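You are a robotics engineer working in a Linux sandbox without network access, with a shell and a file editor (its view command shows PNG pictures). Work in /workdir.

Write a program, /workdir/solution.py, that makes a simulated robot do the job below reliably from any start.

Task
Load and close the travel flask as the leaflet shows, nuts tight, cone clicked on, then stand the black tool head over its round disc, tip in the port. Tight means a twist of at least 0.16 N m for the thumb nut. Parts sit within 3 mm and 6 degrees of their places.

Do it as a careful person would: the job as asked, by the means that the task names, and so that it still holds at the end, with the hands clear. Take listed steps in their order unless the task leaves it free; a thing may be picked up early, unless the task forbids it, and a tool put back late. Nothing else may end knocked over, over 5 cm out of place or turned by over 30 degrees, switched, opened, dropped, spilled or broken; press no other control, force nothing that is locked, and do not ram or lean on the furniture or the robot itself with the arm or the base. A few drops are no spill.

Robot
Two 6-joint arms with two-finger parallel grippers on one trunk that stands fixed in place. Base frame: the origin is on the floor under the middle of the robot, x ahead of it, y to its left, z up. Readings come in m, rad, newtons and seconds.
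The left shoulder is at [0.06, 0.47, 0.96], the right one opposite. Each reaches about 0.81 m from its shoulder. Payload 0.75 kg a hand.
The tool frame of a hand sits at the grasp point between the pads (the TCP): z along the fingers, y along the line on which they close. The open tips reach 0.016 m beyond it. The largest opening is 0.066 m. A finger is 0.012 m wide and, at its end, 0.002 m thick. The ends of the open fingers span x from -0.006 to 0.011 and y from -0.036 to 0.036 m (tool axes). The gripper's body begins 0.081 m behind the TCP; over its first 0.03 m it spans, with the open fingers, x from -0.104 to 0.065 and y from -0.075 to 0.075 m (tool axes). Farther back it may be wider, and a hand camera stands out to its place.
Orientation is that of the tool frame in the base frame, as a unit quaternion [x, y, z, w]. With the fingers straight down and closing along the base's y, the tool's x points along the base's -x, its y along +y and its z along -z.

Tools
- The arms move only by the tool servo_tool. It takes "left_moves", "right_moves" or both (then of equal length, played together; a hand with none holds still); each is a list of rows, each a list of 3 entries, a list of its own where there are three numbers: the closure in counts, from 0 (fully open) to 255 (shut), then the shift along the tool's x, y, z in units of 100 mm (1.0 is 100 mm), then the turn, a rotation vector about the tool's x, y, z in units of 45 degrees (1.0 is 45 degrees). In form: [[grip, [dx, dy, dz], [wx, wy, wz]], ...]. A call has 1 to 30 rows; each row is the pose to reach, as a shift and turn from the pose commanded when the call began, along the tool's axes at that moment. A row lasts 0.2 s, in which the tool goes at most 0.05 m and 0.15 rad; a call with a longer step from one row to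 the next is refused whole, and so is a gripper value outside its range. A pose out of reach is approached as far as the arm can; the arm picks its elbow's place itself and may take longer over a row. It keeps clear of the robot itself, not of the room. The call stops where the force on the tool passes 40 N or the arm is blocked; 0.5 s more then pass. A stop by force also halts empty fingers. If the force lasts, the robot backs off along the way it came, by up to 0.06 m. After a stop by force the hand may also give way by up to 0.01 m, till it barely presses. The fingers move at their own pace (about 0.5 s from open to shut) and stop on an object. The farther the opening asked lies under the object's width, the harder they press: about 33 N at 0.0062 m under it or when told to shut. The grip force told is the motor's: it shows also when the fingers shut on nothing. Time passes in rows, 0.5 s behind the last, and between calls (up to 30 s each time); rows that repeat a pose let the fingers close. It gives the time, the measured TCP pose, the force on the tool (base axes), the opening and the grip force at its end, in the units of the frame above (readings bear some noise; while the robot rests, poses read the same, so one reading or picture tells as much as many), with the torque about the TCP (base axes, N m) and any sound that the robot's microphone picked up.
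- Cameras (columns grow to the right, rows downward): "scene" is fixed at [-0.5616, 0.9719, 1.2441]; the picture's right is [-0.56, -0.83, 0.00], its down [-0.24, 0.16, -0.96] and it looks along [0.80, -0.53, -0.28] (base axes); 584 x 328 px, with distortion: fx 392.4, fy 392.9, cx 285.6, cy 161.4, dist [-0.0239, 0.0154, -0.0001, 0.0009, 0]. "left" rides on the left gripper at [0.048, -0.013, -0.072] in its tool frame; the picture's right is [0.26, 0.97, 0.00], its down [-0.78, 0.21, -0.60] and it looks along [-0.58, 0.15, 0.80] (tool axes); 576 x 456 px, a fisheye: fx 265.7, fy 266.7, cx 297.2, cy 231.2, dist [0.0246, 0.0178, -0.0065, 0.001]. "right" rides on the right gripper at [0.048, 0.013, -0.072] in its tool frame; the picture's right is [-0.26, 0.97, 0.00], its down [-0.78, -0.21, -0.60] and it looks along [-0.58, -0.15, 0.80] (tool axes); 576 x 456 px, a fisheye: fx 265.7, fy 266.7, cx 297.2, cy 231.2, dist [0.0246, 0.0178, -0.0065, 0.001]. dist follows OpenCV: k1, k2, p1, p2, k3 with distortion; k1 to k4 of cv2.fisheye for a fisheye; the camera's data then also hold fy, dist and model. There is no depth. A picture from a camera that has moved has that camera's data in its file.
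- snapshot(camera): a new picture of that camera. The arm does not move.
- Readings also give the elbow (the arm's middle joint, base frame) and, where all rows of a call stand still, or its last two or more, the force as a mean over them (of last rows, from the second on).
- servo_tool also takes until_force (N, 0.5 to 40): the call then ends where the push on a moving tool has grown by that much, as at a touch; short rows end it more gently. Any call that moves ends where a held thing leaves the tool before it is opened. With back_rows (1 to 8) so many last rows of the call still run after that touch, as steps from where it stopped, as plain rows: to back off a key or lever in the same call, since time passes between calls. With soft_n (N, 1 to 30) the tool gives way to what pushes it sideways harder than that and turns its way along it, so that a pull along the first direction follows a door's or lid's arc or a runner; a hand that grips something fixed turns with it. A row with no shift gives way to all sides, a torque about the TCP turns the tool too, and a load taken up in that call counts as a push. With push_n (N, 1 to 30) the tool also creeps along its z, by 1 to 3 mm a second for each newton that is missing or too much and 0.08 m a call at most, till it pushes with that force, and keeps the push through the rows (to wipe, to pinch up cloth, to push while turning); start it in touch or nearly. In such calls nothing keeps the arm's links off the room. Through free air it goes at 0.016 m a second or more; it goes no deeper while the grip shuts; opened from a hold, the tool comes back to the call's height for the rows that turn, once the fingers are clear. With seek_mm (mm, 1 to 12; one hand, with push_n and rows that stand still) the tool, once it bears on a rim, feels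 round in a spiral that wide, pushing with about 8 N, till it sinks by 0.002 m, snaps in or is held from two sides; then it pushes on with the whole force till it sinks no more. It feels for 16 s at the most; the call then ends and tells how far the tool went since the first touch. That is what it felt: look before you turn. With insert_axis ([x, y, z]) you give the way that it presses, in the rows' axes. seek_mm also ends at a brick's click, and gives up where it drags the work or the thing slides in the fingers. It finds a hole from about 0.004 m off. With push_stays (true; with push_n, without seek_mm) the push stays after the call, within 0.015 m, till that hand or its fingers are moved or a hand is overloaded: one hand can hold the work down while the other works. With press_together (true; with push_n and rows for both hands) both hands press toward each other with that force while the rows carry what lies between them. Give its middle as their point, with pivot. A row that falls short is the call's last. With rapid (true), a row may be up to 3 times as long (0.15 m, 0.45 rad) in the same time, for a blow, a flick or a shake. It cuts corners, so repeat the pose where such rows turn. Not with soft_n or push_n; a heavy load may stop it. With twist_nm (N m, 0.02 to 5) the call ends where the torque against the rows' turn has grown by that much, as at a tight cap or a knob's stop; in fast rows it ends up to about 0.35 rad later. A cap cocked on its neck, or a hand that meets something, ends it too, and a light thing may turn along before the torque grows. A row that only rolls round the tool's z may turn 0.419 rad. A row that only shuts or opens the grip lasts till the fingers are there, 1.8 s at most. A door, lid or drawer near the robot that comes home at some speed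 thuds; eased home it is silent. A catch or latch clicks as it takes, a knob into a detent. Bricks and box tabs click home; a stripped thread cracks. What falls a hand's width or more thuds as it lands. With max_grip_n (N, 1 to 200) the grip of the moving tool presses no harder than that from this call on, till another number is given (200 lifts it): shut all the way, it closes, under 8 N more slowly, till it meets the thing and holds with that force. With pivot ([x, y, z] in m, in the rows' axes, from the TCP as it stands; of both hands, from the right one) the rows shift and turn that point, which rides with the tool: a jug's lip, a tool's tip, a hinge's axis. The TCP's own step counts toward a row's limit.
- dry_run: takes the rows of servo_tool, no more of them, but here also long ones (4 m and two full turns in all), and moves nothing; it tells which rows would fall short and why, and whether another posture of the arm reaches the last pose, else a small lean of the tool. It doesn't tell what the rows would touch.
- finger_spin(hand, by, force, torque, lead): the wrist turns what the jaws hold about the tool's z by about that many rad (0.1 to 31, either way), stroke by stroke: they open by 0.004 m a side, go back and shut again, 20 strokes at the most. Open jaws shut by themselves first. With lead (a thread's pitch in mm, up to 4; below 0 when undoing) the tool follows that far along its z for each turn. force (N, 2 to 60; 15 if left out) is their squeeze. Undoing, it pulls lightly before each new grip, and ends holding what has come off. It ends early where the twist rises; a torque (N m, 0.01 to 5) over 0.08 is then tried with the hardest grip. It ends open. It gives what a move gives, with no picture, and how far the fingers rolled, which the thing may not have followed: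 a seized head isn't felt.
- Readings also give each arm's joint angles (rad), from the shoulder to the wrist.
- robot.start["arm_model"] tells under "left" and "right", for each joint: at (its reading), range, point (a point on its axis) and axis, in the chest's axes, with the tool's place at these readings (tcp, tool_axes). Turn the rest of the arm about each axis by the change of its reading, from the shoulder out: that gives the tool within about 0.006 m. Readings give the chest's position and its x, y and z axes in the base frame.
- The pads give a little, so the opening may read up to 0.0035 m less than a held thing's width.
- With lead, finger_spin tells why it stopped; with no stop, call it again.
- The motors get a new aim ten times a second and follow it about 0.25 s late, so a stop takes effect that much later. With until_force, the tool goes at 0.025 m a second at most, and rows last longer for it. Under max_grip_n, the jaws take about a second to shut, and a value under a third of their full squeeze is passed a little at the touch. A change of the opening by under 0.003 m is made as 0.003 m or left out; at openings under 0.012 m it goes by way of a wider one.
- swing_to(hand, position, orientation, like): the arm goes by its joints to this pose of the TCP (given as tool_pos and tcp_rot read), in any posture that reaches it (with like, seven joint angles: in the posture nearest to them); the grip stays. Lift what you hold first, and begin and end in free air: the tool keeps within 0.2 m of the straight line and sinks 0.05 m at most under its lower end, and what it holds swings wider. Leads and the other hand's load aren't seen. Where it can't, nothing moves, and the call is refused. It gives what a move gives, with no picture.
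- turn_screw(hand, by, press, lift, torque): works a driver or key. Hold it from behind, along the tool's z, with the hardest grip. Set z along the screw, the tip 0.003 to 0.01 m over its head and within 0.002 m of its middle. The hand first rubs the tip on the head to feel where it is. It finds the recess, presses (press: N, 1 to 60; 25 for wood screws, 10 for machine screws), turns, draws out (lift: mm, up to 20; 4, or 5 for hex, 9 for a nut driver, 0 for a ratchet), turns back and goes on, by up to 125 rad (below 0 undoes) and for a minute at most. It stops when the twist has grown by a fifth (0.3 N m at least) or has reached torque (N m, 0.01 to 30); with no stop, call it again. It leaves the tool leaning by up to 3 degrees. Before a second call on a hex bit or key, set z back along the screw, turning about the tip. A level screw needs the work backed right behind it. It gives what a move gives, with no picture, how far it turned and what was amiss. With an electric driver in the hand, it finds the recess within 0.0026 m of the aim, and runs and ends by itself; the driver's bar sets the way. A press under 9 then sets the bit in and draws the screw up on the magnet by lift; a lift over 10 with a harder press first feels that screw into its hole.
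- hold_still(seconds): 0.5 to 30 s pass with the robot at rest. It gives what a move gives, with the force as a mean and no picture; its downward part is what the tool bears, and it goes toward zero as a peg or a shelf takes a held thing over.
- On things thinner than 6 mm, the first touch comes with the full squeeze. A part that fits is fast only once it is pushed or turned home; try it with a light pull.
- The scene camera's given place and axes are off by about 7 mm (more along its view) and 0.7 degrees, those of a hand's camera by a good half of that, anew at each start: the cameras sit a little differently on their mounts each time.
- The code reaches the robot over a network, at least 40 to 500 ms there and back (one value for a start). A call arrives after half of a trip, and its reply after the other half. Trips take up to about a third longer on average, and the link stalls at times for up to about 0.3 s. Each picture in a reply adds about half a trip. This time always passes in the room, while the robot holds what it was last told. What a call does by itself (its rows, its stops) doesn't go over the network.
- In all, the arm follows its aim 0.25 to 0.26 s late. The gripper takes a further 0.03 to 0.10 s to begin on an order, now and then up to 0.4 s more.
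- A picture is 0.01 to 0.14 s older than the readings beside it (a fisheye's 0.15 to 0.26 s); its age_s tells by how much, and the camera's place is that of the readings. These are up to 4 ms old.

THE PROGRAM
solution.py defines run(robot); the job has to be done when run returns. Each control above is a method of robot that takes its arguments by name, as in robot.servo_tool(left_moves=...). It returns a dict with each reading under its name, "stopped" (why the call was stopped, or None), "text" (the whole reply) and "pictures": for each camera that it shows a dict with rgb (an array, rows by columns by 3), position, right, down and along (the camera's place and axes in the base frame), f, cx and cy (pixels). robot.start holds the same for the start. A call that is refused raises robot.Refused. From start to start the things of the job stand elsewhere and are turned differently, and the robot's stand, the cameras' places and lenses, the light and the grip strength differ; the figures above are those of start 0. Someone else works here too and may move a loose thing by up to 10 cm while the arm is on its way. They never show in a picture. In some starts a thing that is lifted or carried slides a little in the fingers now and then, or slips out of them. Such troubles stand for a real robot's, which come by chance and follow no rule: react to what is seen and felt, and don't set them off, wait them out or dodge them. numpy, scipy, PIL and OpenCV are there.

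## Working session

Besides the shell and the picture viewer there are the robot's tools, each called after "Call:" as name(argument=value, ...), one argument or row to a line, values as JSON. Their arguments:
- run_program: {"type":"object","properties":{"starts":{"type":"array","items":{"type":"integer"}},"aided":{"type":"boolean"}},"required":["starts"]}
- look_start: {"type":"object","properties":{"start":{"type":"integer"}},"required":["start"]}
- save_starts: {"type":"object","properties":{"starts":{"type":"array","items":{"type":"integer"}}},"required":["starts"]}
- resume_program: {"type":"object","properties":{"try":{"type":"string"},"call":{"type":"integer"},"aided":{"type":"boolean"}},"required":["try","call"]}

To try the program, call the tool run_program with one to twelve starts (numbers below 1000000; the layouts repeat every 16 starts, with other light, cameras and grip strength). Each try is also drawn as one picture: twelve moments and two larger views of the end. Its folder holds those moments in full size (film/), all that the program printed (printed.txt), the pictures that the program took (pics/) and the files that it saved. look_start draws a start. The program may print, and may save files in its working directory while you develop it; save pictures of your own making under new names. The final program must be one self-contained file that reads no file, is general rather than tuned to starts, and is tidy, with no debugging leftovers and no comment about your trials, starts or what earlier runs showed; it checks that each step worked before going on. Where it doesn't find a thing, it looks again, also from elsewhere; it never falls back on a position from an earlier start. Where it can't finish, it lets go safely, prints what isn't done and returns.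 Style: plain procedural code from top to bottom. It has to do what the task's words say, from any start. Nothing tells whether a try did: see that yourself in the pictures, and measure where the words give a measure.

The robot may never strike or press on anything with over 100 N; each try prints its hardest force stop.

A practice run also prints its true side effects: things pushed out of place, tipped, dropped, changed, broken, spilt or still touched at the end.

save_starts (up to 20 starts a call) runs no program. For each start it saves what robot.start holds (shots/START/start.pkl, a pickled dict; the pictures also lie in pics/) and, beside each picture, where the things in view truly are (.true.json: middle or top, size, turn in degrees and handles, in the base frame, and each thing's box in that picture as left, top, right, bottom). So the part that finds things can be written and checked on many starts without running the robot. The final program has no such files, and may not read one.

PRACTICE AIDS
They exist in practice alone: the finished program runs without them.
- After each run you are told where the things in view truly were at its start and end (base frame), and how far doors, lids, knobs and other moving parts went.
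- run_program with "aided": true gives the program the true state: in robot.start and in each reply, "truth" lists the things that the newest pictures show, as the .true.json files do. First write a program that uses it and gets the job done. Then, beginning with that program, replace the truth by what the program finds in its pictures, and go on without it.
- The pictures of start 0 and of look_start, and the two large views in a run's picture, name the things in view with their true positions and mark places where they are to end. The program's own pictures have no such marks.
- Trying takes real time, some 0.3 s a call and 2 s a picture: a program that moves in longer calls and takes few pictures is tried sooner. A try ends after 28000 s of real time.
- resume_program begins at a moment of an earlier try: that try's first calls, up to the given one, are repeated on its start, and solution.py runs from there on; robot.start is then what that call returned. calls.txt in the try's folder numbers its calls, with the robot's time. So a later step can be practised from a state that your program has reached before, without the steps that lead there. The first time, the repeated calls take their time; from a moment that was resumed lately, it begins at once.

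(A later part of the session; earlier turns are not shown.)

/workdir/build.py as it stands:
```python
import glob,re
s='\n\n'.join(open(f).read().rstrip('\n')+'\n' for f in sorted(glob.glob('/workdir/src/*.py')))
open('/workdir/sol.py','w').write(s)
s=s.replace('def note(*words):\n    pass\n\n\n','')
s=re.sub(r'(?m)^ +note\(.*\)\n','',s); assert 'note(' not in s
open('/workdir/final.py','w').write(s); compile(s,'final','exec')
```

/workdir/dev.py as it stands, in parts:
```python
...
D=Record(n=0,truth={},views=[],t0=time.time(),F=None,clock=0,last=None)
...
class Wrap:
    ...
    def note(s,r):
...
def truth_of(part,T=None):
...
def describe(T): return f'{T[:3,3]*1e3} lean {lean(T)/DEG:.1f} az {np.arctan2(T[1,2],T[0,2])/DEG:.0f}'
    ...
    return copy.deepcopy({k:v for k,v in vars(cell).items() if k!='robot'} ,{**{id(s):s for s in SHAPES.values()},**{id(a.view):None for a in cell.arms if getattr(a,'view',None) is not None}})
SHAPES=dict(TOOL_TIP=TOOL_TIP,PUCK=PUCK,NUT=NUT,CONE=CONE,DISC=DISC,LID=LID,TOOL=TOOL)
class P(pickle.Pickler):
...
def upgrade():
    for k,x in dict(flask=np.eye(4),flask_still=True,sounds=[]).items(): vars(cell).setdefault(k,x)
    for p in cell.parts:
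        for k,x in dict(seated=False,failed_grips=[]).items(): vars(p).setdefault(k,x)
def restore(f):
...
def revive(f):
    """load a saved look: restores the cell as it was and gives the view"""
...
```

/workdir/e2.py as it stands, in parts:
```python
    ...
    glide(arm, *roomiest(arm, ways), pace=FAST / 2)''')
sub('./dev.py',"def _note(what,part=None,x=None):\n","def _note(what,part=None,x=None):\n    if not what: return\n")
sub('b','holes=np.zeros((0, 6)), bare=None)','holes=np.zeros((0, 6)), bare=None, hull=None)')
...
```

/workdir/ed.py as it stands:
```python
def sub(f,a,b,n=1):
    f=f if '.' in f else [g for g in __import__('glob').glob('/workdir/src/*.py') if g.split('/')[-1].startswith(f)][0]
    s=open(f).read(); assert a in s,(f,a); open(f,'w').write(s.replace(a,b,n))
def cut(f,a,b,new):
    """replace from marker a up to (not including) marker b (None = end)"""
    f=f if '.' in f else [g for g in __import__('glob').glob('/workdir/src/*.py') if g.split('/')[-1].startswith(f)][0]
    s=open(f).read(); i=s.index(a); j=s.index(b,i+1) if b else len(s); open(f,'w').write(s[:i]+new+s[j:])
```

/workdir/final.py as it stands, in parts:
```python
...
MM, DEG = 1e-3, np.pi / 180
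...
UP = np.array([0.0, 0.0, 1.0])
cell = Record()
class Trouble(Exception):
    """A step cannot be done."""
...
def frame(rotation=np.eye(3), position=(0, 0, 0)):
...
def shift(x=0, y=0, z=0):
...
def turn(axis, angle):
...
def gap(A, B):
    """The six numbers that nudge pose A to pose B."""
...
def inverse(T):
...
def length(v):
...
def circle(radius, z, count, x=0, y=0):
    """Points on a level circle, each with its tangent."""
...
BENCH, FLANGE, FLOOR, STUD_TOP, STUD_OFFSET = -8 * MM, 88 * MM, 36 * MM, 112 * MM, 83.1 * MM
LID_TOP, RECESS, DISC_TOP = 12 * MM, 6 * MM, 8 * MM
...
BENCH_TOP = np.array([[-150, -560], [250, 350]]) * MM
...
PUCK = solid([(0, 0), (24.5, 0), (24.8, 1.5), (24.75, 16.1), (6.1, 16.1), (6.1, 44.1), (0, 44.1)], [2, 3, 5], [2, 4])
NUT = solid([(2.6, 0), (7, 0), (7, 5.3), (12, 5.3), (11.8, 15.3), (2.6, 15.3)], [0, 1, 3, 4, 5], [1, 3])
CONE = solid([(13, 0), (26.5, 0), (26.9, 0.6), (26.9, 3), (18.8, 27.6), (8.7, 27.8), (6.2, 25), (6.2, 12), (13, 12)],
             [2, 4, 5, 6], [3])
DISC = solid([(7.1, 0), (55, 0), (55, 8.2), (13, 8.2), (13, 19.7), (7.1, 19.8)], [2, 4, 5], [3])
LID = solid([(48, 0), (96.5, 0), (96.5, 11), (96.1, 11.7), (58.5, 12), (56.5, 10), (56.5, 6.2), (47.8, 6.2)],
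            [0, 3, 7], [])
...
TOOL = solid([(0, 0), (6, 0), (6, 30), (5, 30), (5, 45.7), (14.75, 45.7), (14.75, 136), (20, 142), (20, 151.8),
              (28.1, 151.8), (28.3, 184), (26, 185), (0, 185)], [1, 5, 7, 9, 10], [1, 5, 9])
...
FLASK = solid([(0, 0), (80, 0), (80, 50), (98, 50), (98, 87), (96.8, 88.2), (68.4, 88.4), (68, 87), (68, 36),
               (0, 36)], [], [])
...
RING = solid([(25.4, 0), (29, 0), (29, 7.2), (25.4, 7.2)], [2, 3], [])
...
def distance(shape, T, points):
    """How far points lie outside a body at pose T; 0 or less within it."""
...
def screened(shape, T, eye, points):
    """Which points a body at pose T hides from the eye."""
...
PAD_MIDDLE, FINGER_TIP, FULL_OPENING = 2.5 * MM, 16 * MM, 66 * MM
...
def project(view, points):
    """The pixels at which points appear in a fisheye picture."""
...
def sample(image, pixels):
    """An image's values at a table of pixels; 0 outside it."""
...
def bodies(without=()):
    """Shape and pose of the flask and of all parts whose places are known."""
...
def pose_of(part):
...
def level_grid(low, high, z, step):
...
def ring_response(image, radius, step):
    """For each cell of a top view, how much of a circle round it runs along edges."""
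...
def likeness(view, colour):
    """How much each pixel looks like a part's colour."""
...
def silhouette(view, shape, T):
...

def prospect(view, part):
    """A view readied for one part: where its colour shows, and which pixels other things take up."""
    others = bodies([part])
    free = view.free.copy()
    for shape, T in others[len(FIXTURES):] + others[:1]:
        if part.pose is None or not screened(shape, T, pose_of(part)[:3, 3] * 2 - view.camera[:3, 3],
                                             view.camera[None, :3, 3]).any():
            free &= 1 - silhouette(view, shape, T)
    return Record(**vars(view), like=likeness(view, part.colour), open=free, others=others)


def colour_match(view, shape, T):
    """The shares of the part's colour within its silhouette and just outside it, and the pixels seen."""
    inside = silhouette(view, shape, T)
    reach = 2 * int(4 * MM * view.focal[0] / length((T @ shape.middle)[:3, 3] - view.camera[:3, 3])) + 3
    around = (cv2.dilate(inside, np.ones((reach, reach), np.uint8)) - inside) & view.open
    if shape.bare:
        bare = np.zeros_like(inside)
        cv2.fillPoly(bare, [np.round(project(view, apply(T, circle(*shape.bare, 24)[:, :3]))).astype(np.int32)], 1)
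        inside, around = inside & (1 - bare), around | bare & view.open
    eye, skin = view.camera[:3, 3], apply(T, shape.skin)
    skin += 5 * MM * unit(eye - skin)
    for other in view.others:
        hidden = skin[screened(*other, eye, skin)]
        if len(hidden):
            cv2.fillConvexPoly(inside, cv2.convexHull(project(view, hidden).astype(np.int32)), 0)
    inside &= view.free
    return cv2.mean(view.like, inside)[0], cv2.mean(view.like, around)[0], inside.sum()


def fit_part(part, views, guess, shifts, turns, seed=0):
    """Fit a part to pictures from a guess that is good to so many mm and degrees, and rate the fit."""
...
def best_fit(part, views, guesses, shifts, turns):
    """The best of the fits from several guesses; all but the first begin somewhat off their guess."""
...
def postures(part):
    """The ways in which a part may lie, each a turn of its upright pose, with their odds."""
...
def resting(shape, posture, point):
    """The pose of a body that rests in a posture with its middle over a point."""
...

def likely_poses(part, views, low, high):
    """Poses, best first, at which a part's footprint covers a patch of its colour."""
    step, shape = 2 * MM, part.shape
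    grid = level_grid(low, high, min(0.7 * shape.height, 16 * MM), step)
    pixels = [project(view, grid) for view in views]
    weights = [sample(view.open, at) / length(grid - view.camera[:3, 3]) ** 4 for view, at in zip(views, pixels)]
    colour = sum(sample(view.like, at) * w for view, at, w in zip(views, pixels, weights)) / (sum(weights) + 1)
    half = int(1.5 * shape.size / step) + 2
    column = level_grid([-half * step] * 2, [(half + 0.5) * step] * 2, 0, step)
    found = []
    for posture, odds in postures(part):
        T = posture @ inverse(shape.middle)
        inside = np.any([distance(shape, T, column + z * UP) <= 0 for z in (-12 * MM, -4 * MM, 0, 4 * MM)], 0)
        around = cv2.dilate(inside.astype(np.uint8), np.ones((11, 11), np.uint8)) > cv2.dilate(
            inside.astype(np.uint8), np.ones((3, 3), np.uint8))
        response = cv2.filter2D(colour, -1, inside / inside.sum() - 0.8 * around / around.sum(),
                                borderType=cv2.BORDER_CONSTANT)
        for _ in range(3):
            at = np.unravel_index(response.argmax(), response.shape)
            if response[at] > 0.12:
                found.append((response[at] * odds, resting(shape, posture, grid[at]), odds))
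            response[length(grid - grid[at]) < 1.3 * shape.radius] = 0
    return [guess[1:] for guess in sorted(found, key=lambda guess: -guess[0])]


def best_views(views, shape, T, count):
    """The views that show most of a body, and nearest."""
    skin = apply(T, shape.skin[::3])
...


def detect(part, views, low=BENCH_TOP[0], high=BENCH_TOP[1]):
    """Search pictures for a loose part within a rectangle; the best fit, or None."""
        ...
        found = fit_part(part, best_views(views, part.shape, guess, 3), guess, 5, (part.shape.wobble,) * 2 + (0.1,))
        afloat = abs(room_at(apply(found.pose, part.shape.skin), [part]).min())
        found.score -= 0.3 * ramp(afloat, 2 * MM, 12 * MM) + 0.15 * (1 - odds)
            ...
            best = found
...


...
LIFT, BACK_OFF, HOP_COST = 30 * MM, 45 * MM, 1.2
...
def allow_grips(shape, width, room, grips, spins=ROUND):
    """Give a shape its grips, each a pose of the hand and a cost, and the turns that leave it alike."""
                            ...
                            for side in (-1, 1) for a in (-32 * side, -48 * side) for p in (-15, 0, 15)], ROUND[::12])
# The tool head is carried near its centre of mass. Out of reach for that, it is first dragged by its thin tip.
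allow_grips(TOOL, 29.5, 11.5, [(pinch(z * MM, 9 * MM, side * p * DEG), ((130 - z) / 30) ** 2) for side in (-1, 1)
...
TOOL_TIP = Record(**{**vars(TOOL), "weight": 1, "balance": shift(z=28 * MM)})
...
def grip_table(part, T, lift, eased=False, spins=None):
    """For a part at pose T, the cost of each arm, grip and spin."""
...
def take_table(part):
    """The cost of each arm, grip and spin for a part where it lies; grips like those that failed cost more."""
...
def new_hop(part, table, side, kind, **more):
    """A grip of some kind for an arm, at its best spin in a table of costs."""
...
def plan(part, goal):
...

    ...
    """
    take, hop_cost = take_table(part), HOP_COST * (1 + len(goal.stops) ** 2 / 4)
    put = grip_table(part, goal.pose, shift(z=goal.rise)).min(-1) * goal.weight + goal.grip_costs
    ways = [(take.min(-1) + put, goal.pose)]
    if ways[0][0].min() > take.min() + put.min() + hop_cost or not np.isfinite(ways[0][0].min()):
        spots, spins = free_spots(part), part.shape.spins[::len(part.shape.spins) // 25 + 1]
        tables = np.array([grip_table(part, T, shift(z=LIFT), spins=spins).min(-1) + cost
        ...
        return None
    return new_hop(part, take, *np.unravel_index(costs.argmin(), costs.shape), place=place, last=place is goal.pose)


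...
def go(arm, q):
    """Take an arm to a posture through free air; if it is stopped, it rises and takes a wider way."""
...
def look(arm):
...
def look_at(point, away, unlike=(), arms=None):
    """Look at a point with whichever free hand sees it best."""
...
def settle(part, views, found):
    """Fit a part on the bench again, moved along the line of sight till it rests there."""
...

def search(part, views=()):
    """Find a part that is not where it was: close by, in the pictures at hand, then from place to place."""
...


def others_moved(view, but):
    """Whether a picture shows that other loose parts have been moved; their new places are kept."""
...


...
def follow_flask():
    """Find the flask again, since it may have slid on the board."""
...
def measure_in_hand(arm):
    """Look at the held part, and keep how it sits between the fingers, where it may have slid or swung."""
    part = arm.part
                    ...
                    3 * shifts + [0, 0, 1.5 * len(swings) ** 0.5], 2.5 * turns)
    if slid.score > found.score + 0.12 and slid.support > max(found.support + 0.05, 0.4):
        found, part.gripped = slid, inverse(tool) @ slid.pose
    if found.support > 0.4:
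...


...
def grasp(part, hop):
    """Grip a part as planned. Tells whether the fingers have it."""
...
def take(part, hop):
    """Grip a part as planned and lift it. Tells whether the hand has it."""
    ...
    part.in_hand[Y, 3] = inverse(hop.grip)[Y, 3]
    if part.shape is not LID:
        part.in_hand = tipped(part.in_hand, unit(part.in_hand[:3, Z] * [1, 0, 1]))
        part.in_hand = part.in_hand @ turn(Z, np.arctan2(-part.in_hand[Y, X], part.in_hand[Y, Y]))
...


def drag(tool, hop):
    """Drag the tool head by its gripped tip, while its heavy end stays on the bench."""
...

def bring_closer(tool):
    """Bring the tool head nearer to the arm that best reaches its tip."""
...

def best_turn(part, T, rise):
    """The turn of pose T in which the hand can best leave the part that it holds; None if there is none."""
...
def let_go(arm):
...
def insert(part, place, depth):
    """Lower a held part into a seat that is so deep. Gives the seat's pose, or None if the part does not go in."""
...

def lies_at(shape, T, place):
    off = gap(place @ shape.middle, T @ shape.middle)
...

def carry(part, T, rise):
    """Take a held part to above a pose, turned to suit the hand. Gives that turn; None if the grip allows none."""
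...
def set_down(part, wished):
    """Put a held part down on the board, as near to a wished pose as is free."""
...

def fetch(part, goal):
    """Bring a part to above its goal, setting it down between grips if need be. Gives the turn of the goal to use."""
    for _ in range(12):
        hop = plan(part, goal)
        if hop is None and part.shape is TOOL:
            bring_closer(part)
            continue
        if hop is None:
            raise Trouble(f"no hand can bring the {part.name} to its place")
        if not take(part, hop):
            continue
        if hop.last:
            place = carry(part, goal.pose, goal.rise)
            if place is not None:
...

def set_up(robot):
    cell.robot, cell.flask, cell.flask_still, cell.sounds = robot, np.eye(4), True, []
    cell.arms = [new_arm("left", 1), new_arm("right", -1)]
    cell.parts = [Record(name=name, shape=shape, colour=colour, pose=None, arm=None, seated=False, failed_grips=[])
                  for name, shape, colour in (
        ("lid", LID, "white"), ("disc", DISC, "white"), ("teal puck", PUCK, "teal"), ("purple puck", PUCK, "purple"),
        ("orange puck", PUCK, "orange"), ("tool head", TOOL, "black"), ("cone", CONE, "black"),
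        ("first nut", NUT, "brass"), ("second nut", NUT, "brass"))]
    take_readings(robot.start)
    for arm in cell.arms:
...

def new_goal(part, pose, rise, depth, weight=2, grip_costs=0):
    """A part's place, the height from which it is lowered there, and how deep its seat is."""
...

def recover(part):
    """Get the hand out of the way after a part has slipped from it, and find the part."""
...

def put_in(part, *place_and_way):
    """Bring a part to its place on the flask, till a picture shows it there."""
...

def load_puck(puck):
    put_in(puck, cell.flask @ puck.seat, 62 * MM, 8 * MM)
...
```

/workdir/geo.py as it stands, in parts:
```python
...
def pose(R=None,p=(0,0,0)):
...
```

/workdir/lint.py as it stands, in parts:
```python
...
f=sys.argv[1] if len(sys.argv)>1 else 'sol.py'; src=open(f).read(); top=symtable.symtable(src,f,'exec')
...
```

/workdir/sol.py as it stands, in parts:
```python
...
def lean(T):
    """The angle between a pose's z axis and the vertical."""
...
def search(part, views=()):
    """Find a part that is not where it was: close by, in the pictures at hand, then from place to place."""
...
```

```bash
cd /workdir; ./R 030_start81 37 113 190 | grep -E "puck" | sed -e 's/ lean [0-9.]* az [-0-9]*//' | cut -c1-150 | tail -32; python3 show.py 030_start81 111 114 127 130 s=2 n=2 c=170,120,420,330
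```

```text
62 sunk teal puck [1.3 0.1 -0.1 0.2 -0.1 -0.2]
62 force teal puck [4.8 7. 8.7]
66 refit teal puck [-18.4 -31.3 37.1] sup 0.57 col 0.68 n 74 chg [-1.8 -0. 1.2 -0.2 -0.4 0.2] | t-e [0.6 0.4 -1.2] tilt 0
66 == checkpoint 66 load the teal puck
66 cost purple puck 1.30
66 plan purple puck 1 last True to [-17.7 31.4 36.] 0 lean 16
69 refit purple puck [-114. -386.9 -2.4] sup 0.69 col 0.65 n 84 chg [0.8 -0.7 2.2 -1.1 -0.6 0.] | t-e [0.2 -0. 0.1] tilt 15
72 refit purple puck [-113.6 -386.3 -1.8] sup 0.70 col 0.63 n 71 chg [0.4 0.7 0.4 1. 0.7 -0.] | t-e [-0.5 -0.2 -0.5] tilt 15
73 grip purple puck [-1.1 0.1 0.1 0.1 0.1 -0.]
75 risen purple puck 30 of [0. 0. 30.]
77 in hand purple puck [-114.8 -386.7 28.2] sup 0.74 col 0.60 n 61 chg [-0.3 -0.2 -0.1 0.6 0.5 0.] | t-e [-0.7 -1. -0.6] tilt 14
81 in hand purple puck [-17.4 33.7 99.3] sup 0.71 col 0.62 n 61 chg [-0.2 -0.4 0.2 -0.5 0.4 -0.] | t-e [0.2 -0.2 0.7] tilt 1
84 in hand purple puck [-17.4 30.9 44.8] sup 0.76 col 0.56 n 61 chg [0.3 0.5 0.1 0.6 -0.5 0.] | t-e [0.5 -0.1 0.2] tilt 0
84 hover purple puck [0.4 -0.5]
85 sunk purple puck [-0.3 -0.6 -0.3 -0.1 0.1 0.3]
85 force purple puck [-4.5 -6.3 3.5]
89 refit purple puck [-17.9 32.2 34.8] sup 0.72 col 0.26 n 87 chg [-0.4 0.3 -0.9 -0.3 0.1 -0.3] | t-e [-0.2 -0. 1.2] tilt 0
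89 == checkpoint 89 load the purple puck
89 cost orange puck 1.34
89 plan orange puck 1 last True to [36.1 -0. 36.] 0 lean 30
93 refit orange puck [-4.1 -371.9 -0.9] sup 0.61 col 0.74 n 86 chg [0. -1.4 -1.7 -0.3 0.4 -0.] | t-e [0.1 0.9 0.8] tilt 0
96 refit orange puck [-3.5 -371.9 -0.3] sup 0.75 col 0.68 n 73 chg [0.6 0. 0.6 -0. 0. -0.] | t-e [-0.5 0.9 0.2] tilt 0
97 grip orange puck [-0.8 0.5 -0.5 0. -0.1 0.1]
99 risen orange puck 29 of [0. 0. 30.]
101 in hand orange puck [-3.5 -372.9 28.9] sup 0.72 col 0.67 n 62 chg [-0.5 -0.3 -0.1 0.4 -0.4 -0.] | t-e [-0.5 1.1 1.] tilt 0
101 SLID orange puck [-4. -372.6 29.8] sup 0.82 col 0.72 n 54 chg [-0.7 0.2 0.8 -0.2 0.3 0.]
105 in hand orange puck [37.5 0.8 100.5] sup 0.82 col 0.69 n 51 chg [-0.3 -0.4 0.1 -0.5 0. -0.] | t-e [-0.3 0.4 -1.5] tilt 1
108 in hand orange puck [37.4 -1.1 45.] sup 0.73 col 0.48 n 51 chg [0.1 -0.1 0.5 -0.1 -0. -0.] | t-e [-0.3 0.1 -1.1] tilt 1
108 hover orange puck [1.3 -1.1]
111 in hand orange puck [35.2 -0.7 43.8] sup 0.71 col 0.50 n 53 chg [-0. -0.7 -0.4 -0.1 -0.5 -0.] | t-e [0.4 -0.4 -0.8] tilt 1
111 SLID orange puck [36.6 -1.5 47.1] sup 0.80 col 0.60 n 59 chg [-0.8 0.7 2.9 0.9 1.1 0.]
111 hover orange puck [0.5 -1.5]
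```

View /workdir/v/a.jpg

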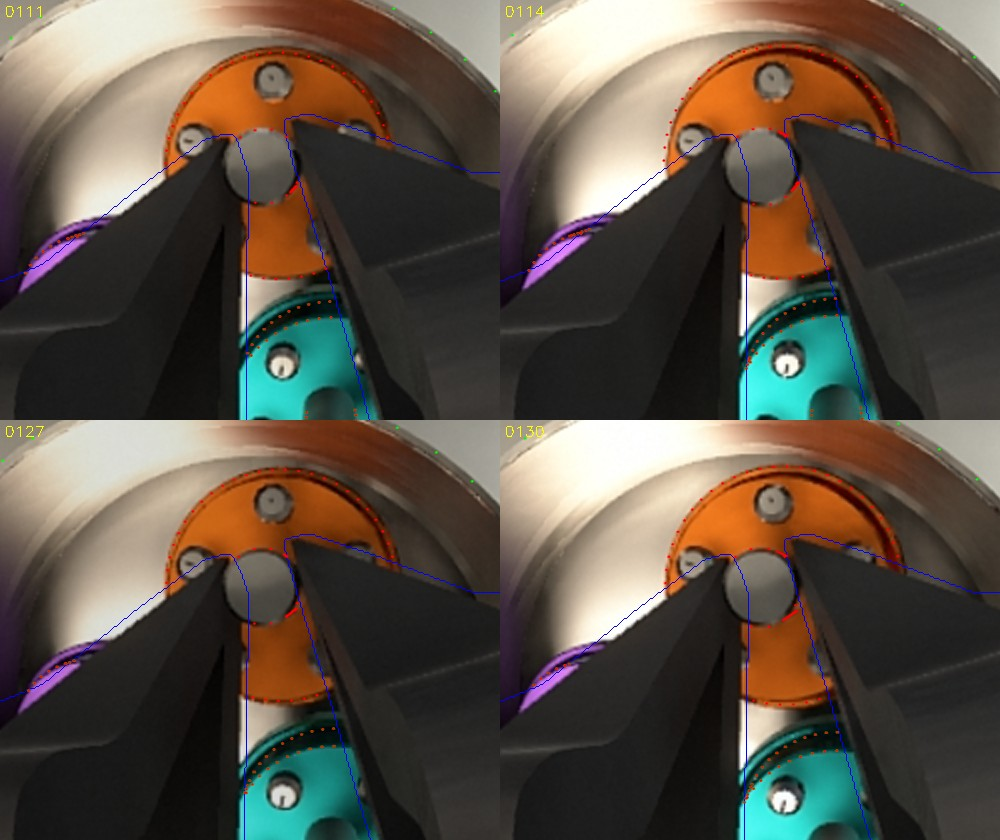

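```bash
cd /workdir; cat > t30.py <<'E'
import glob,re,numpy as np
np.set_printoptions(precision=1,suppress=True)
V=lambda s:np.array(s.split(),float)
for d in sorted(glob.glob('runs/029*')+glob.glob('runs/030*')):
    L=open(d+'/log.txt').read().split('\n')
    for i,l in enumerate(L):
        if '] SLID' in l:
            a=re.search(r'in hand (.*?) \[(.*?)\].*sup (\S+) col (\S+).*chg \[(.*?)\].*true-est \[(.*?)\]',L[i-1]); b=re.search(r'\[([^\]]*?)\] lean.*sup (\S+) col (\S+).*chg \[(.*?)\]',l)
            if not a: continue
            e=V(a[6]); e2=e+V(a[2])-V(b[1]); hov='hover' in L[i+1]
            print(d[-2:],l.split()[0][1:],a[1][:6],'H' if hov else '-',f'{a[3]}+{a[4]} -> {b[2]}+{b[3]}',e,e2,'BETTER' if np.linalg.norm(e2)<np.linalg.norm(e)-.7 else 'WORSE' if np.linalg.norm(e2)>np.linalg.norm(e)+.7 else '')
E
python3 t30.py | grep -v "^81 1[2-9]"; for d in runs/030*; do echo "## ${d: -2}: $(grep -E "search|left the|route|arrived|weak|drag" $d/log.txt | grep -v "search [a-z ]*$" | sed -e 's/  */ /g' -e 's/\[ /[/g' -e 's/^\[\([0-9]*\) [0-9]*s\]/\1/' -e 's/! servo_tool stopped in//' -e 's/hand): the held.*/LEFT/' | cut -c1-50 | head -14| tr '\n' ';')"; done
```

```text
50 164 purple - 0.56+0.64 -> 0.76+0.69 [ 0.7 -1.3 -0.2] [ 0.4 -1.4 -1.2] 
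50 449 second H 0.57+0.61 -> 0.65+0.64 [0.5 0.5 0.4] [ 0.3  0.7 -1.7] WORSE
64 135 purple - 0.71+0.61 -> 0.80+0.68 [-0.  -0.4 -0.7] [-0.1 -0.1 -2.4] WORSE
64 164 purple H 0.67+0.20 -> 0.73+0.28 [ 1.1 -1.1  1.3] [-0.1 -0.3 -1.9] 
64 390 second - 0.59+0.83 -> 0.75+0.82 [-1.  -0.2  1.1] [-0.8 -0.1 -0.6] 
64 616 tool h H 0.52+0.58 -> 0.65+0.75 [ 0.6 -5.2  0.9] [ 0.4 -5.  -1. ] 
64 675 tool h - 0.54+0.48 -> 0.70+0.56 [0.3 1.9 3.9] [ 0.3 -0.6  3.4] BETTER
65 83 purple - 0.57+0.56 -> 0.65+0.62 [ 0.7 -0.3  1.5] [ 0.3 -2.2 -3.4] WORSE
65 113 purple - 0.63+0.56 -> 0.81+0.63 [ 0.7 -0.3  1. ] [ 0.2  0.  -0.6] 
67 63 teal p H 0.65+0.47 -> 0.83+0.49 [ 0.8 -0.1  0.8] [ 0.4 -0.  -0.3] 
67 162 orange H 0.68+0.16 -> 0.74+0.35 [-0.5  0.7  0.2] [ 0.3 -1.7 -2.8] WORSE
67 165 orange H 0.50+0.16 -> 0.74+0.26 [ 0.8 -0.6 -2.8] [ 1.2 -4.8 -7.1] WORSE
67 542 cone H 0.54+0.97 -> 0.71+0.95 [ 1.3 -0.9 -4.8] [ 1.2 -1.  -0.7] BETTER
69 158 orange - 0.61+0.47 -> 0.77+0.51 [-0.3  0.2  0.8] [ 0.2  0.2 -0.8] 
69 164 orange H 0.64+0.12 -> 0.71+0.23 [-0.4  0.6  0.2] [ 0.8 -0.4 -1.4] WORSE
69 695 tool h - 0.56+0.61 -> 0.70+0.73 [-1.7  1.7  3.9] [-2.   0.4  4.1] 
70 113 purple H 0.45+0.59 -> 0.60+0.59 [-0.  -0.3 -2.5] [-0.1 -0.1 -1.6] BETTER
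71 313 second - 0.62+0.93 -> 0.76+0.91 [-0.1 -0.2 -1.2] [ 0.1 -0.3 -2.7] WORSE
71 569 cone - 0.56+0.97 -> 0.69+0.99 [-0.7 -1.   0.2] [ 0.2 -0.8 -0.8] 
73 575 tool h - 0.58+0.18 -> 0.68+0.36 [1.2 4.7 1.3] [ 1.3  4.6 -0.5] 
75 59 teal p - 0.57+0.53 -> 0.80+0.56 [1.  0.1 1.9] [0.3 0.1 0.4] BETTER
75 158 orange - 0.72+0.71 -> 0.82+0.73 [-0.1  0.6  0. ] [-0.2  0.2 -0.9] 
77 219 first  - 0.70+0.62 -> 0.89+0.60 [ 0.1 -0.7 -0.7] [ 0.3 -0.4 -2.2] WORSE
78 226 first  - 0.70+0.87 -> 0.87+0.85 [ 0.1  1.  -0.8] [ 0.2  0.9 -2. ] WORSE
78 570 tool h - 0.53+0.75 -> 0.66+0.82 [-1.1  0.3  4.7] [-0.6 -0.4  5.3] 
79 104 purple - 0.62+0.73 -> 0.79+0.77 [ 0.1 -0.   0.2] [ 0.2 -0.8 -1.8] WORSE
79 422 second - 0.59+0.89 -> 0.75+0.87 [ 0.  -0.2 -0.4] [ 0.1 -0.1 -1.7] WORSE
79 586 cone H 0.46+0.98 -> 0.73+0.98 [-0.5 -0.9 -3.9] [-0.6 -0.9 -0.3] BETTER
80 106 purple - 0.68+0.63 -> 0.76+0.68 [0.1 0.4 0.6] [ 0.  -0.4 -1.1] 
81 101 orange - 0.72+0.67 -> 0.82+0.72 [-0.5  1.1  1. ] [0.  0.8 0.1] BETTER
81 111 orange H 0.71+0.50 -> 0.80+0.60 [ 0.4 -0.4 -0.8] [-1.   0.4 -4.1] WORSE
84 102 purple - 0.60+0.75 -> 0.71+0.77 [-0.4 -0.9 -1. ] [-0.6 -1.  -1.3] 
84 746 disc H 0.61+0.71 -> 0.77+0.72 [-0.4 -0.6 -1. ] [-1.  -0.8  0.6] 
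84 857 tool h H 0.55+0.55 -> 0.64+0.70 [-0.8 -5.9 -0.3] [-0.7 -6.4 -2.4] WORSE
85 104 purple - 0.67+0.71 -> 0.84+0.74 [0.1 0.1 1.4] [ 0.   0.  -0.3] BETTER
85 343 second - 0.63+0.94 -> 0.74+0.94 [-2.8 -0.2 -2.4] [-3.8 -0.1 -0.8] 
90 366 first  - 0.62+0.92 -> 0.76+0.93 [ 0.3 -0.7  0. ] [ 0.1 -0.5 -1.8] WORSE
90 471 second - 0.69+0.93 -> 0.84+0.92 [ 0.1  0.6 -1.1] [-0.1  0.5 -1.8] 
92 89 purple H 0.65+0.25 -> 0.77+0.25 [ 0.4 -0.2  0.5] [ 0.7 -0.2  0.7] 
92 116 orange H 0.66+0.50 -> 0.73+0.57 [ 1.  -0.1  0.3] [-0.3  1.  -2.9] WORSE
93 221 first  - 0.62+0.68 -> 0.81+0.66 [-0.3 -0.3 -1.3] [-0.1  0.  -2.6] WORSE
94 72 teal p - 0.66+0.76 -> 0.76+0.78 [-0.6 -0.1  0.4] [-0.3  0.1 -0.8] 
94 81 teal p H 0.59+0.36 -> 0.75+0.34 [-0.4  0.5 -0.3] [-0.4  0.5  1.3] WORSE
94 107 purple - 0.50+0.58 -> 0.78+0.77 [ 1.7  0.  -7.2] [ 3.6  1.1 -2.2] BETTER
94 209 lid - 0.40+0.83 -> 0.81+0.87 [-0.4  2.2 -3.9] [-0.1  0.6 -0.2] BETTER
94 241 first  - 0.63+0.93 -> 0.79+0.91 [ 0.6 -0.6 -0.7] [ 0.3 -0.3 -2.5] WORSE
95 80 teal p - 0.65+0.66 -> 0.81+0.71 [ 0.2 -1.2  0.5] [ 0.3 -1.7 -0.7] 
95 251 orange - 0.45+0.40 -> 0.60+0.40 [-0.  -0.3 -3.6] [-0.8 -0.6  0. ] BETTER
95 308 first  - 0.56+0.87 -> 0.77+0.85 [ 0.1  0.3 -0.7] [ 0.7  0.3 -2. ] WORSE
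95 312 first  - 0.60+0.83 -> 0.71+0.90 [-0.3 -0.1 -4.9] [ 0.1 -0.6 -0.5] BETTER
95 786 tool h - 0.50+0.59 -> 0.70+0.64 [-0.5  2.7  4.3] [1.2 0.8 4.5] 
95 807 tool h H 0.56+0.62 -> 0.63+0.71 [-3.5 -6.1 -0.8] [-3.8 -6.2 -2.5] 
## 80: 363 look: weak localisation 0.55;509 search tool head [187.7 -273.6 -1.3] lean 82.5;519 drag tool head 0.648 -38 to [121.4 -210.6 17.4;556 search tool head [-2.8 2. 85.8] lean 0.5 az -1;
## 81: 165  row 5 (right LEFT;182 search orange puck [182.9 260.1 -3.7] lean 10.;185 search orange puck [183.2 260.3 -0.2] lean 13.;189 search orange puck [183.1 263.3 -6.1] lean 6.7;192 search orange puck [183.1 263.3 -6.1] lean 6.7;196 search orange puck [182.7 262.7 1.5] lean 20.8;199 search orange puck [176. 257.9 22.3] lean 128.;203 search orange puck [176. 257.9 22.3] lean 128.;206 search orange puck [176. 257.9 22.3] lean 128.;209 search orange puck [240.4 -512.7 0.5] lean 11.;212 search orange puck [219.2 -470.9 2.2] lean 91.;212 FAILED load the orange puck Trouble('the orang;
## 82: 101 route purple puck lack 3.5 vias 4;727 drag tool head 0.670 -38 to [123.2 -210.7 17.6;
## 84: 195 route lid lack 5.0 vias 4;806 drag tool head 0.658 -38 to [123.7 -208.3 17.9;
## 85: 
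## 87: 182 search first nut [-47.8 -310.3 -3.8] lean 2.4 ;581 route steep retreat;
## 88: 74  row 9 (left LEFT;121 FAILED load the teal puck Trouble('the teal pu;
## 90: 106 route purple puck lack 3.8 vias 4;156  row 8 (right LEFT;160 search orange puck [-1.5 -340.7 0.7] lean 1.1 ;272 look: weak localisation 0.53;275 look: weak localisation 0.52;278 look: weak localisation 0.54;285 look: weak localisation 0.52;288 look: weak localisation 0.54;770 drag tool head inf 0 to [191.2 -144.7 15.7];784 drag tool head 0.687 -15 to [156.2 -230.2 17.5;
## 92: 140 route lack 6.4 vias 4;152 route lid lack 5.4 vias 4;
## 93: 
## 94: 87 route lack 4.0 vias 4;546 drag tool head 0.737 -7 to [178.5 -202.6 18. ];550 route lack 2.9 vias 4;559 drag tool head 0.650 -15 to [129.2 -282.3 17.3;
## 95: 52  row 12 (left LEFT;56 search teal puck [-60.4 -296.5 7.9] lean 23.6 a;99  row 5 (left LEFT;103 search teal puck [-29.9 -170.1 -2.5] lean 0.5 ;282 look: weak localisation 0.52;460  row 7 (left LEFT;464 search second nut [-73.2 -224.8 -1.9] lean 5.0;710 drag tool head 0.687 -38 to [122.6 -209.1 17.5;810 look: weak localisation 0.55;
```

```bash
cd /workdir; cp -r src src_030; cat > e4.py <<'E'
from ed import *
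# in-hand: slides go down
sub('i','''    if slid.score > found.score + 0.12 and slid.support > max(found.support + 0.05, 0.4):
''','''    likely = ((slid.pose - found.pose) @ part.shape.balance)[Z, 3] < -1 * MM or found.support < 0.45
    if likely and slid.score > found.score + 0.12 and slid.support > max(found.support + 0.05, 0.4):
''')
sub('i','where it may have slid or swung."""','where it may have slid or swung down."""')
cut('e','def prospect','def colour_match','''def prospect(view, part, on_flask=False):
    """A view readied for one part: where its colour shows, and which pixels other things take up.

    What lies behind the part stays open as its backdrop, unless it has the part's colour.
    """
    free, eye = view.free.copy(), view.camera[:3, 3]
    flask = Record(shape=FLASK, pose=cell.flask, arm=None, colour=None, seated=True)
    for thing in [flask] + [other for other in cell.parts if other is not part and other.pose is not None]:
        behind = on_flask and thing.seated
        if part.pose is not None:
            behind = screened(thing.shape, pose_of(thing), 2 * pose_of(part)[:3, 3] - eye, eye[None]).any()
        if thing.colour == part.colour or not behind:
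            free &= 1 - silhouette(view, thing.shape, pose_of(thing))
    if part.seat is not None:
        free &= silhouette(view, RING, cell.flask @ part.seat) <= silhouette(view, PUCK, cell.flask @ part.seat)
    return Record(**vars(view), like=likeness(view, part.colour), open=free, others=bodies([part]))


''')
cut('e','def likely_poses','def best_views','''def likely_poses(part, views, low, high, level):
    """Poses on a level, best first, at which a part covers a patch of its colour or its rim lies on a circle."""
    step, shape = 2 * MM, part.shape
    grid = level_grid(low, high, level + min(0.7 * shape.height, 16 * MM), step)
    pixels = [project(view, grid) for view in views]
    weights = [sample(view.open, at) / length(grid - view.camera[:3, 3]) ** 4 for view, at in zip(views, pixels)]
    colour = sum(sample(view.like, at) * w for view, at, w in zip(views, pixels, weights)) / (sum(weights) + 1)
    half = int(1.5 * shape.size / step) + 2
    column = level_grid([-half * step] * 2, [(half + 0.5) * step] * 2, 0, step)
    found = []
    for posture, odds in postures(part):
        T = posture @ inverse(shape.middle)
        inside = np.any([distance(shape, T, column + z * UP) <= 0 for z in (-12 * MM, -4 * MM, 0, 4 * MM)], 0)
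        near, far = (cv2.dilate(inside.astype(np.uint8), np.ones((size, size), np.uint8)) for size in (3, 11))
        response = cv2.filter2D(colour, -1, inside / inside.sum() - 0.8 * (far - near) / (far - near).sum(),
                                borderType=cv2.BORDER_CONSTANT)
        if level and part.colour == "white":
            response = ring_response(sample(views[-1].image, pixels[-1]), shape.radius, step)
        for _ in range(3):
            at = np.unravel_index(response.argmax(), response.shape)
            if response[at] > 0.12:
                found.append((response[at] * odds, shift(z=level) @ resting(shape, posture, grid[at]), odds))
            response[length(grid - grid[at]) < min(1.3 * shape.radius, 35 * MM)] = 0
    return [guess[1:] for guess in sorted(found, key=lambda guess: -guess[0])]


''')
cut('e','def detect','        afloat = abs','''def detect(part, views, low=BENCH_TOP[0], high=BENCH_TOP[1], level=0):
    """Search pictures for a loose part within a rectangle, on the bench or on a level of the flask.

    Gives the best fit, or None.
    """
    views, best = [prospect(view, part, level > 0) for view in views], None
    wobble = max(part.shape.wobble, 7 * (level > 0))
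    for guess, odds in likely_poses(part, views, low, high, level)[:part.shape.tries]:
        found = best_fit(part, best_views(views, part.shape, guess, 3), [guess] * (3 if level else 1), 5,
                         (wobble, wobble, 0.1))
''')
cut('h','def search(','def others_moved','''def spot(part, views, known, close_by):
    """The best believable fit of a part in some pictures, or None: close to where it was known, or anywhere.

    A part that was known to be aloft may have fallen into the flask or onto it.
    """
    fits, area = [], BENCH_TOP
    if close_by:
        part.pose, area = known, (known @ part.shape.middle)[:2, 3] + [[-0.14], [0.14]]
        seen = [prospect(view, part) for view in views]
        fits.append(settle(part, seen, best_fit(part, seen, [known] * 10, 6, (10, 10, 0.1))))
        fits[0].score -= 0.2
    part.pose = None
    fits.append(detect(part, views, *area))
    if over_flask(known):
        fits += [detect(part, views, *cell.flask[:2, 3] + [[-0.11], [0.11]], level)
                 for level in (FLOOR + 3 * MM, FLANGE + LID_TOP / 2)]
    note("search", part, max(filter(None, fits), key=lambda found: found.score, default=None))
    return max(filter(believable, fits), key=lambda found: found.score, default=None)


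def over_flask(T):
    return T is not None and T[Z, 3] > FLOOR / 2 and length((T - cell.flask)[:2, 3]) < FLASK.radius + 60 * MM


def search(part, views=()):
    """Find a part that is not where it was: in the pictures at hand, close by, then from place to place."""
    known, views = part.pose, list(views)
    points = [(x, y, 0) for y in (-0.2, -0.36, 0.2, 0, -0.5) for x in (-0.08, 0.12)]
    if known is not None:
        near = (known @ part.shape.middle)[:3, 3] * [1, 1, 0]
        points = [near, near] + sorted(points, key=lambda point: length(point - near))
    if over_flask(known):
        points = [cell.flask[:3, 3] + FLANGE * UP] * 3 + points[1:]
    for attempt, point in enumerate([None] + points):
        view = point is not None and look_at(point, 0.15 - point[Z] / 2, views)
        if view and view.localised:
            views.append(view)
        if len(views) > over_flask(known):
            found = spot(part, views[-4:], known, known is not None and attempt < 3)
            if found:
                part.pose = found.pose
                return
    raise Trouble(f"the {part.name} was not found")


''')
sub('f','# The tool head is carried near','''# A puck that has fallen over in the flask is fished out by the faces of its rim.
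PUCK_RIM = Record(**{**vars(PUCK), "play": ((2, 2, 0.6), (2, 2, 0.1))})
allow_grips(PUCK_RIM, 17, 13, [(shift(z=8.5 * MM) @ turn(X, side * 90 * DEG) @ shift(-PAD_MIDDLE, 0, -27 * MM), 0)
                               for side in (-1, 1)])
# The tool head is carried near''')
sub('i','''    if part.shape is not LID:
        part.in_hand = tipped''','''    if part.shape is not LID and part.shape is not PUCK_RIM:
        part.in_hand = tipped''')
cut('i','def bring_closer','def best_turn','')
sub('i','def fetch(part, goal):','''def dislodge(part):
    """Move a part that no usual grip reaches: the tool head by its tip, a puck by its rim."""
    shape = part.shape
    part.shape = TOOL_TIP if shape is TOOL else PUCK_RIM if shape is PUCK else shape
    try:
        table = take_table(part)
        if part.shape is shape or not np.isfinite(table.min()):
            raise Trouble(f"no hand can bring the {part.name} to its place")
        hop = new_hop(part, table, *np.unravel_index(table.argmin(), table.shape)[:2])
        if shape is TOOL and grasp(part, hop):
            drag(part, hop)
        if shape is PUCK and take(part, hop):
            set_down(part, shift(0, -0.2) @ turn(Y, 45 * DEG))
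    finally:
        part.shape = shape


def fetch(part, goal):''')
sub('i','''        if hop is None and part.shape is TOOL:
            bring_closer(part)
            continue
        if hop is None:
            raise Trouble(f"no hand can bring the {part.name} to its place")
''','''        if hop is None:
            dislodge(part)
            continue
''')
sub('i','for _ in range(12):\n        hop = plan','for _ in range(16):\n        hop = plan')
cut('i','def lies_at','def carry','''def lies_at(part, T, place):
    """Whether a part seen at pose T lies in its place; if so, that is kept as its pose."""
    off = gap(place @ part.shape.middle, T @ part.shape.middle)
    fine = length(off[:3]) < 3 * MM and length(off[3:5]) < 6 * DEG
    if fine:
        part.pose = frame(place[:3, :3], (*(T @ part.shape.middle)[:2, 3], place[Z, 3]))
    return fine


def sits_in(part, place, view):
    """Whether a picture shows a part in its place."""
    found = fit_part(part, [prospect(view, part)], place, 1.5, (2, 2, 0.1))
    note("refit", part, found)
    return found.support > 0.4 and found.filled > 0.25 and lies_at(part, found.pose, place)


''')
cut('k','def put_in','def load_puck','''def try_to_put_in(part, goal):
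    """Fetch a part, lower it into its place and let go. Tells whether a picture then shows it there."""
    if not cell.flask_still:
        follow_flask()
    place = fetch(part, goal)
    arm, place = part.arm, insert(part, place, goal.depth)
    if place is None:
        set_down(part, part.pose)
        cell.flask_still = False
        return False
    let_go(arm)
    if sits_in(part, place, look(arm)):
        return True
    search(part, [arm.view])
    return lies_at(part, part.pose, place)


def put_in(part, place, rise, depth, weight=2, grip_costs=0):
    """Bring a part to a place on the flask, into a seat that is so deep, lowering it from a height of rise.

    weight tells how much an easy pose of the hand counts there, grip_costs which grips are less welcome.
    """
    goal = Record(on_flask=inverse(cell.flask) @ place, rise=rise, depth=depth, weight=weight, stops=[],
                  grip_costs=np.zeros((len(cell.arms), len(part.shape.grips))) + grip_costs)
    for _ in range(8):
        try:
            part.seated = try_to_put_in(part, goal)
        except Lost:
            recover(part)
            part.seated = lies_at(part, part.pose, cell.flask @ goal.on_flask)
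        if part.seated:
            return
    raise Trouble(f"the {part.name} does not go into its place")


''')
cut('k','def new_goal','def recover','')
sub('i','carry(part, goal.pose, goal.rise)','carry(part, cell.flask @ goal.on_flask, goal.rise)')
sub('f','''    take, hop_cost = take_table(part), HOP_COST * (1 + len(goal.stops) ** 2 / 4)
    put = grip_table(part, goal.pose, shift(z=goal.rise)).min(-1) * goal.weight + goal.grip_costs
    ways = [(take.min(-1) + put, goal.pose)]
    if ways[0][0].min() > take.min() + put.min() + hop_cost or not np.isfinite(ways[0][0].min()):
''','''    take, end, hop_cost = take_table(part), cell.flask @ goal.on_flask, HOP_COST * (1 + len(goal.stops) ** 2 / 4)
    put = grip_table(part, end, shift(z=goal.rise)).min(-1) * goal.weight + goal.grip_costs
    ways = [(take.min(-1) + put, end)]
    if np.isfinite(take.min()) and ways[0][0].min() > take.min() + put.min() + hop_cost:
''')
sub('f','last=place is goal.pose','last=place is end')
sub('k','''    cell.parts = [Record(name=name, shape=shape, colour=colour, pose=None, arm=None, seated=False, failed_grips=[])
                  for name, shape, colour in (
        ("lid", LID, "white"), ("disc", DISC, "white"), ("teal puck", PUCK, "teal"), ("purple puck", PUCK, "purple"),
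        ("orange puck", PUCK, "orange"), ("tool head", TOOL, "black"), ("cone", CONE, "black"),
        ("first nut", NUT, "brass"), ("second nut", NUT, "brass"))]
''','''    cell.parts = [Record(name=name, shape=shape, colour=colour, pose=None, arm=None, seat=None, seated=False,
                         failed_grips=[]) for name, shape, colour in PARTS]
''')
sub('k','def set_up(robot):','''PARTS = [("lid", LID, "white"), ("disc", DISC, "white"), ("teal puck", PUCK, "teal"), ("purple puck", PUCK, "purple"),
         ("orange puck", PUCK, "orange"), ("tool head", TOOL, "black"), ("cone", CONE, "black"),
         ("first nut", NUT, "brass"), ("second nut", NUT, "brass")]


def set_up(robot):''')
sub('./dev.py','SHAPES=dict(','SHAPES=dict(PUCK_RIM=PUCK_RIM,')
sub('./dev.py','dict(seated=False,failed_grips=[])','dict(seated=False,failed_grips=[],seat=None)')
E
python3 e4.py; python3 build.py; python3 lint.py final.py
cat > t31.py <<'E'
from dev import *
sol.note=lambda *a:None
for d,ns,name in (('030_start88',(78,83,86),'teal puck'),('030_start81',(169,174,179),'orange puck')):
    V=[revive(f'runs/{d}/lk/{n:04d}.pkl') for n in ns]; revive(f'runs/{d}/lk/{ns[0]:04d}.pkl')
    for v in V: v.arm=[a for a in cell.arms if a.name==v.hand][0]
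    p=[p for p in cell.parts if p.name==name][0]; known=p.pose; D.truth=V[0].truth; D.F=V[0].F
    for k in (1,2,3):
        t=time.time(); f=spot(p,V[:k],known,True); print(d,k,f and (describe(f.pose),round(f.support,2),round(f.colour,2),truth_of(p,f.pose)),round(time.time()-t))
    p.pose=f.pose; print('stem',take_table(p).min((1,2))); p.shape=PUCK_RIM; print('rim',take_table(p).min((1,2)))
E
OMP_NUM_THREADS=1 python3 t31.py;  python3 show.py 030_start88 78 83 86 s=1 n=3 raw=1 c=100,30,480,360
```

```text
030_start88 1 ('[20.7 -1.1 64.8] lean 123.1 az 24', np.float64(0.7), np.float64(0.88), 'true-est [ 2.4 -0.4  1.2] tilt 118') 3
030_start88 2 ('[20.3 -1.1 66.6] lean 121.8 az 23', np.float64(0.67), np.float64(0.91), 'true-est [ 2.4 -0.2 -1. ] tilt 118') 5
030_start88 3 ('[21.6 -0.7 65.3] lean 118.5 az 20', np.float64(0.65), np.float64(0.92), 'true-est [ 0.3  0.  -0.8] tilt 118') 6
stem [inf inf]
rim [inf inf]
030_start81 1 ('[38.5  0.7 45.6] lean 18.4 az -140', np.float64(0.6), np.float64(0.7), 'true-est [ 2.9  4.8 -8.5] tilt 0') 3
030_start81 2 ('[36.4  0.6 34.6] lean 0.3 az -154', np.float64(0.61), np.float64(0.49), 'true-est [-0.3  0.4  1.3] tilt 0') 4
030_start81 3 ('[36.5  0.6 34.3] lean 0.6 az 149', np.float64(0.61), np.float64(0.43), 'true-est [-0.3  0.3  1.7] tilt 0') 6
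stem [0.  0.5]
rim [inf inf]
```

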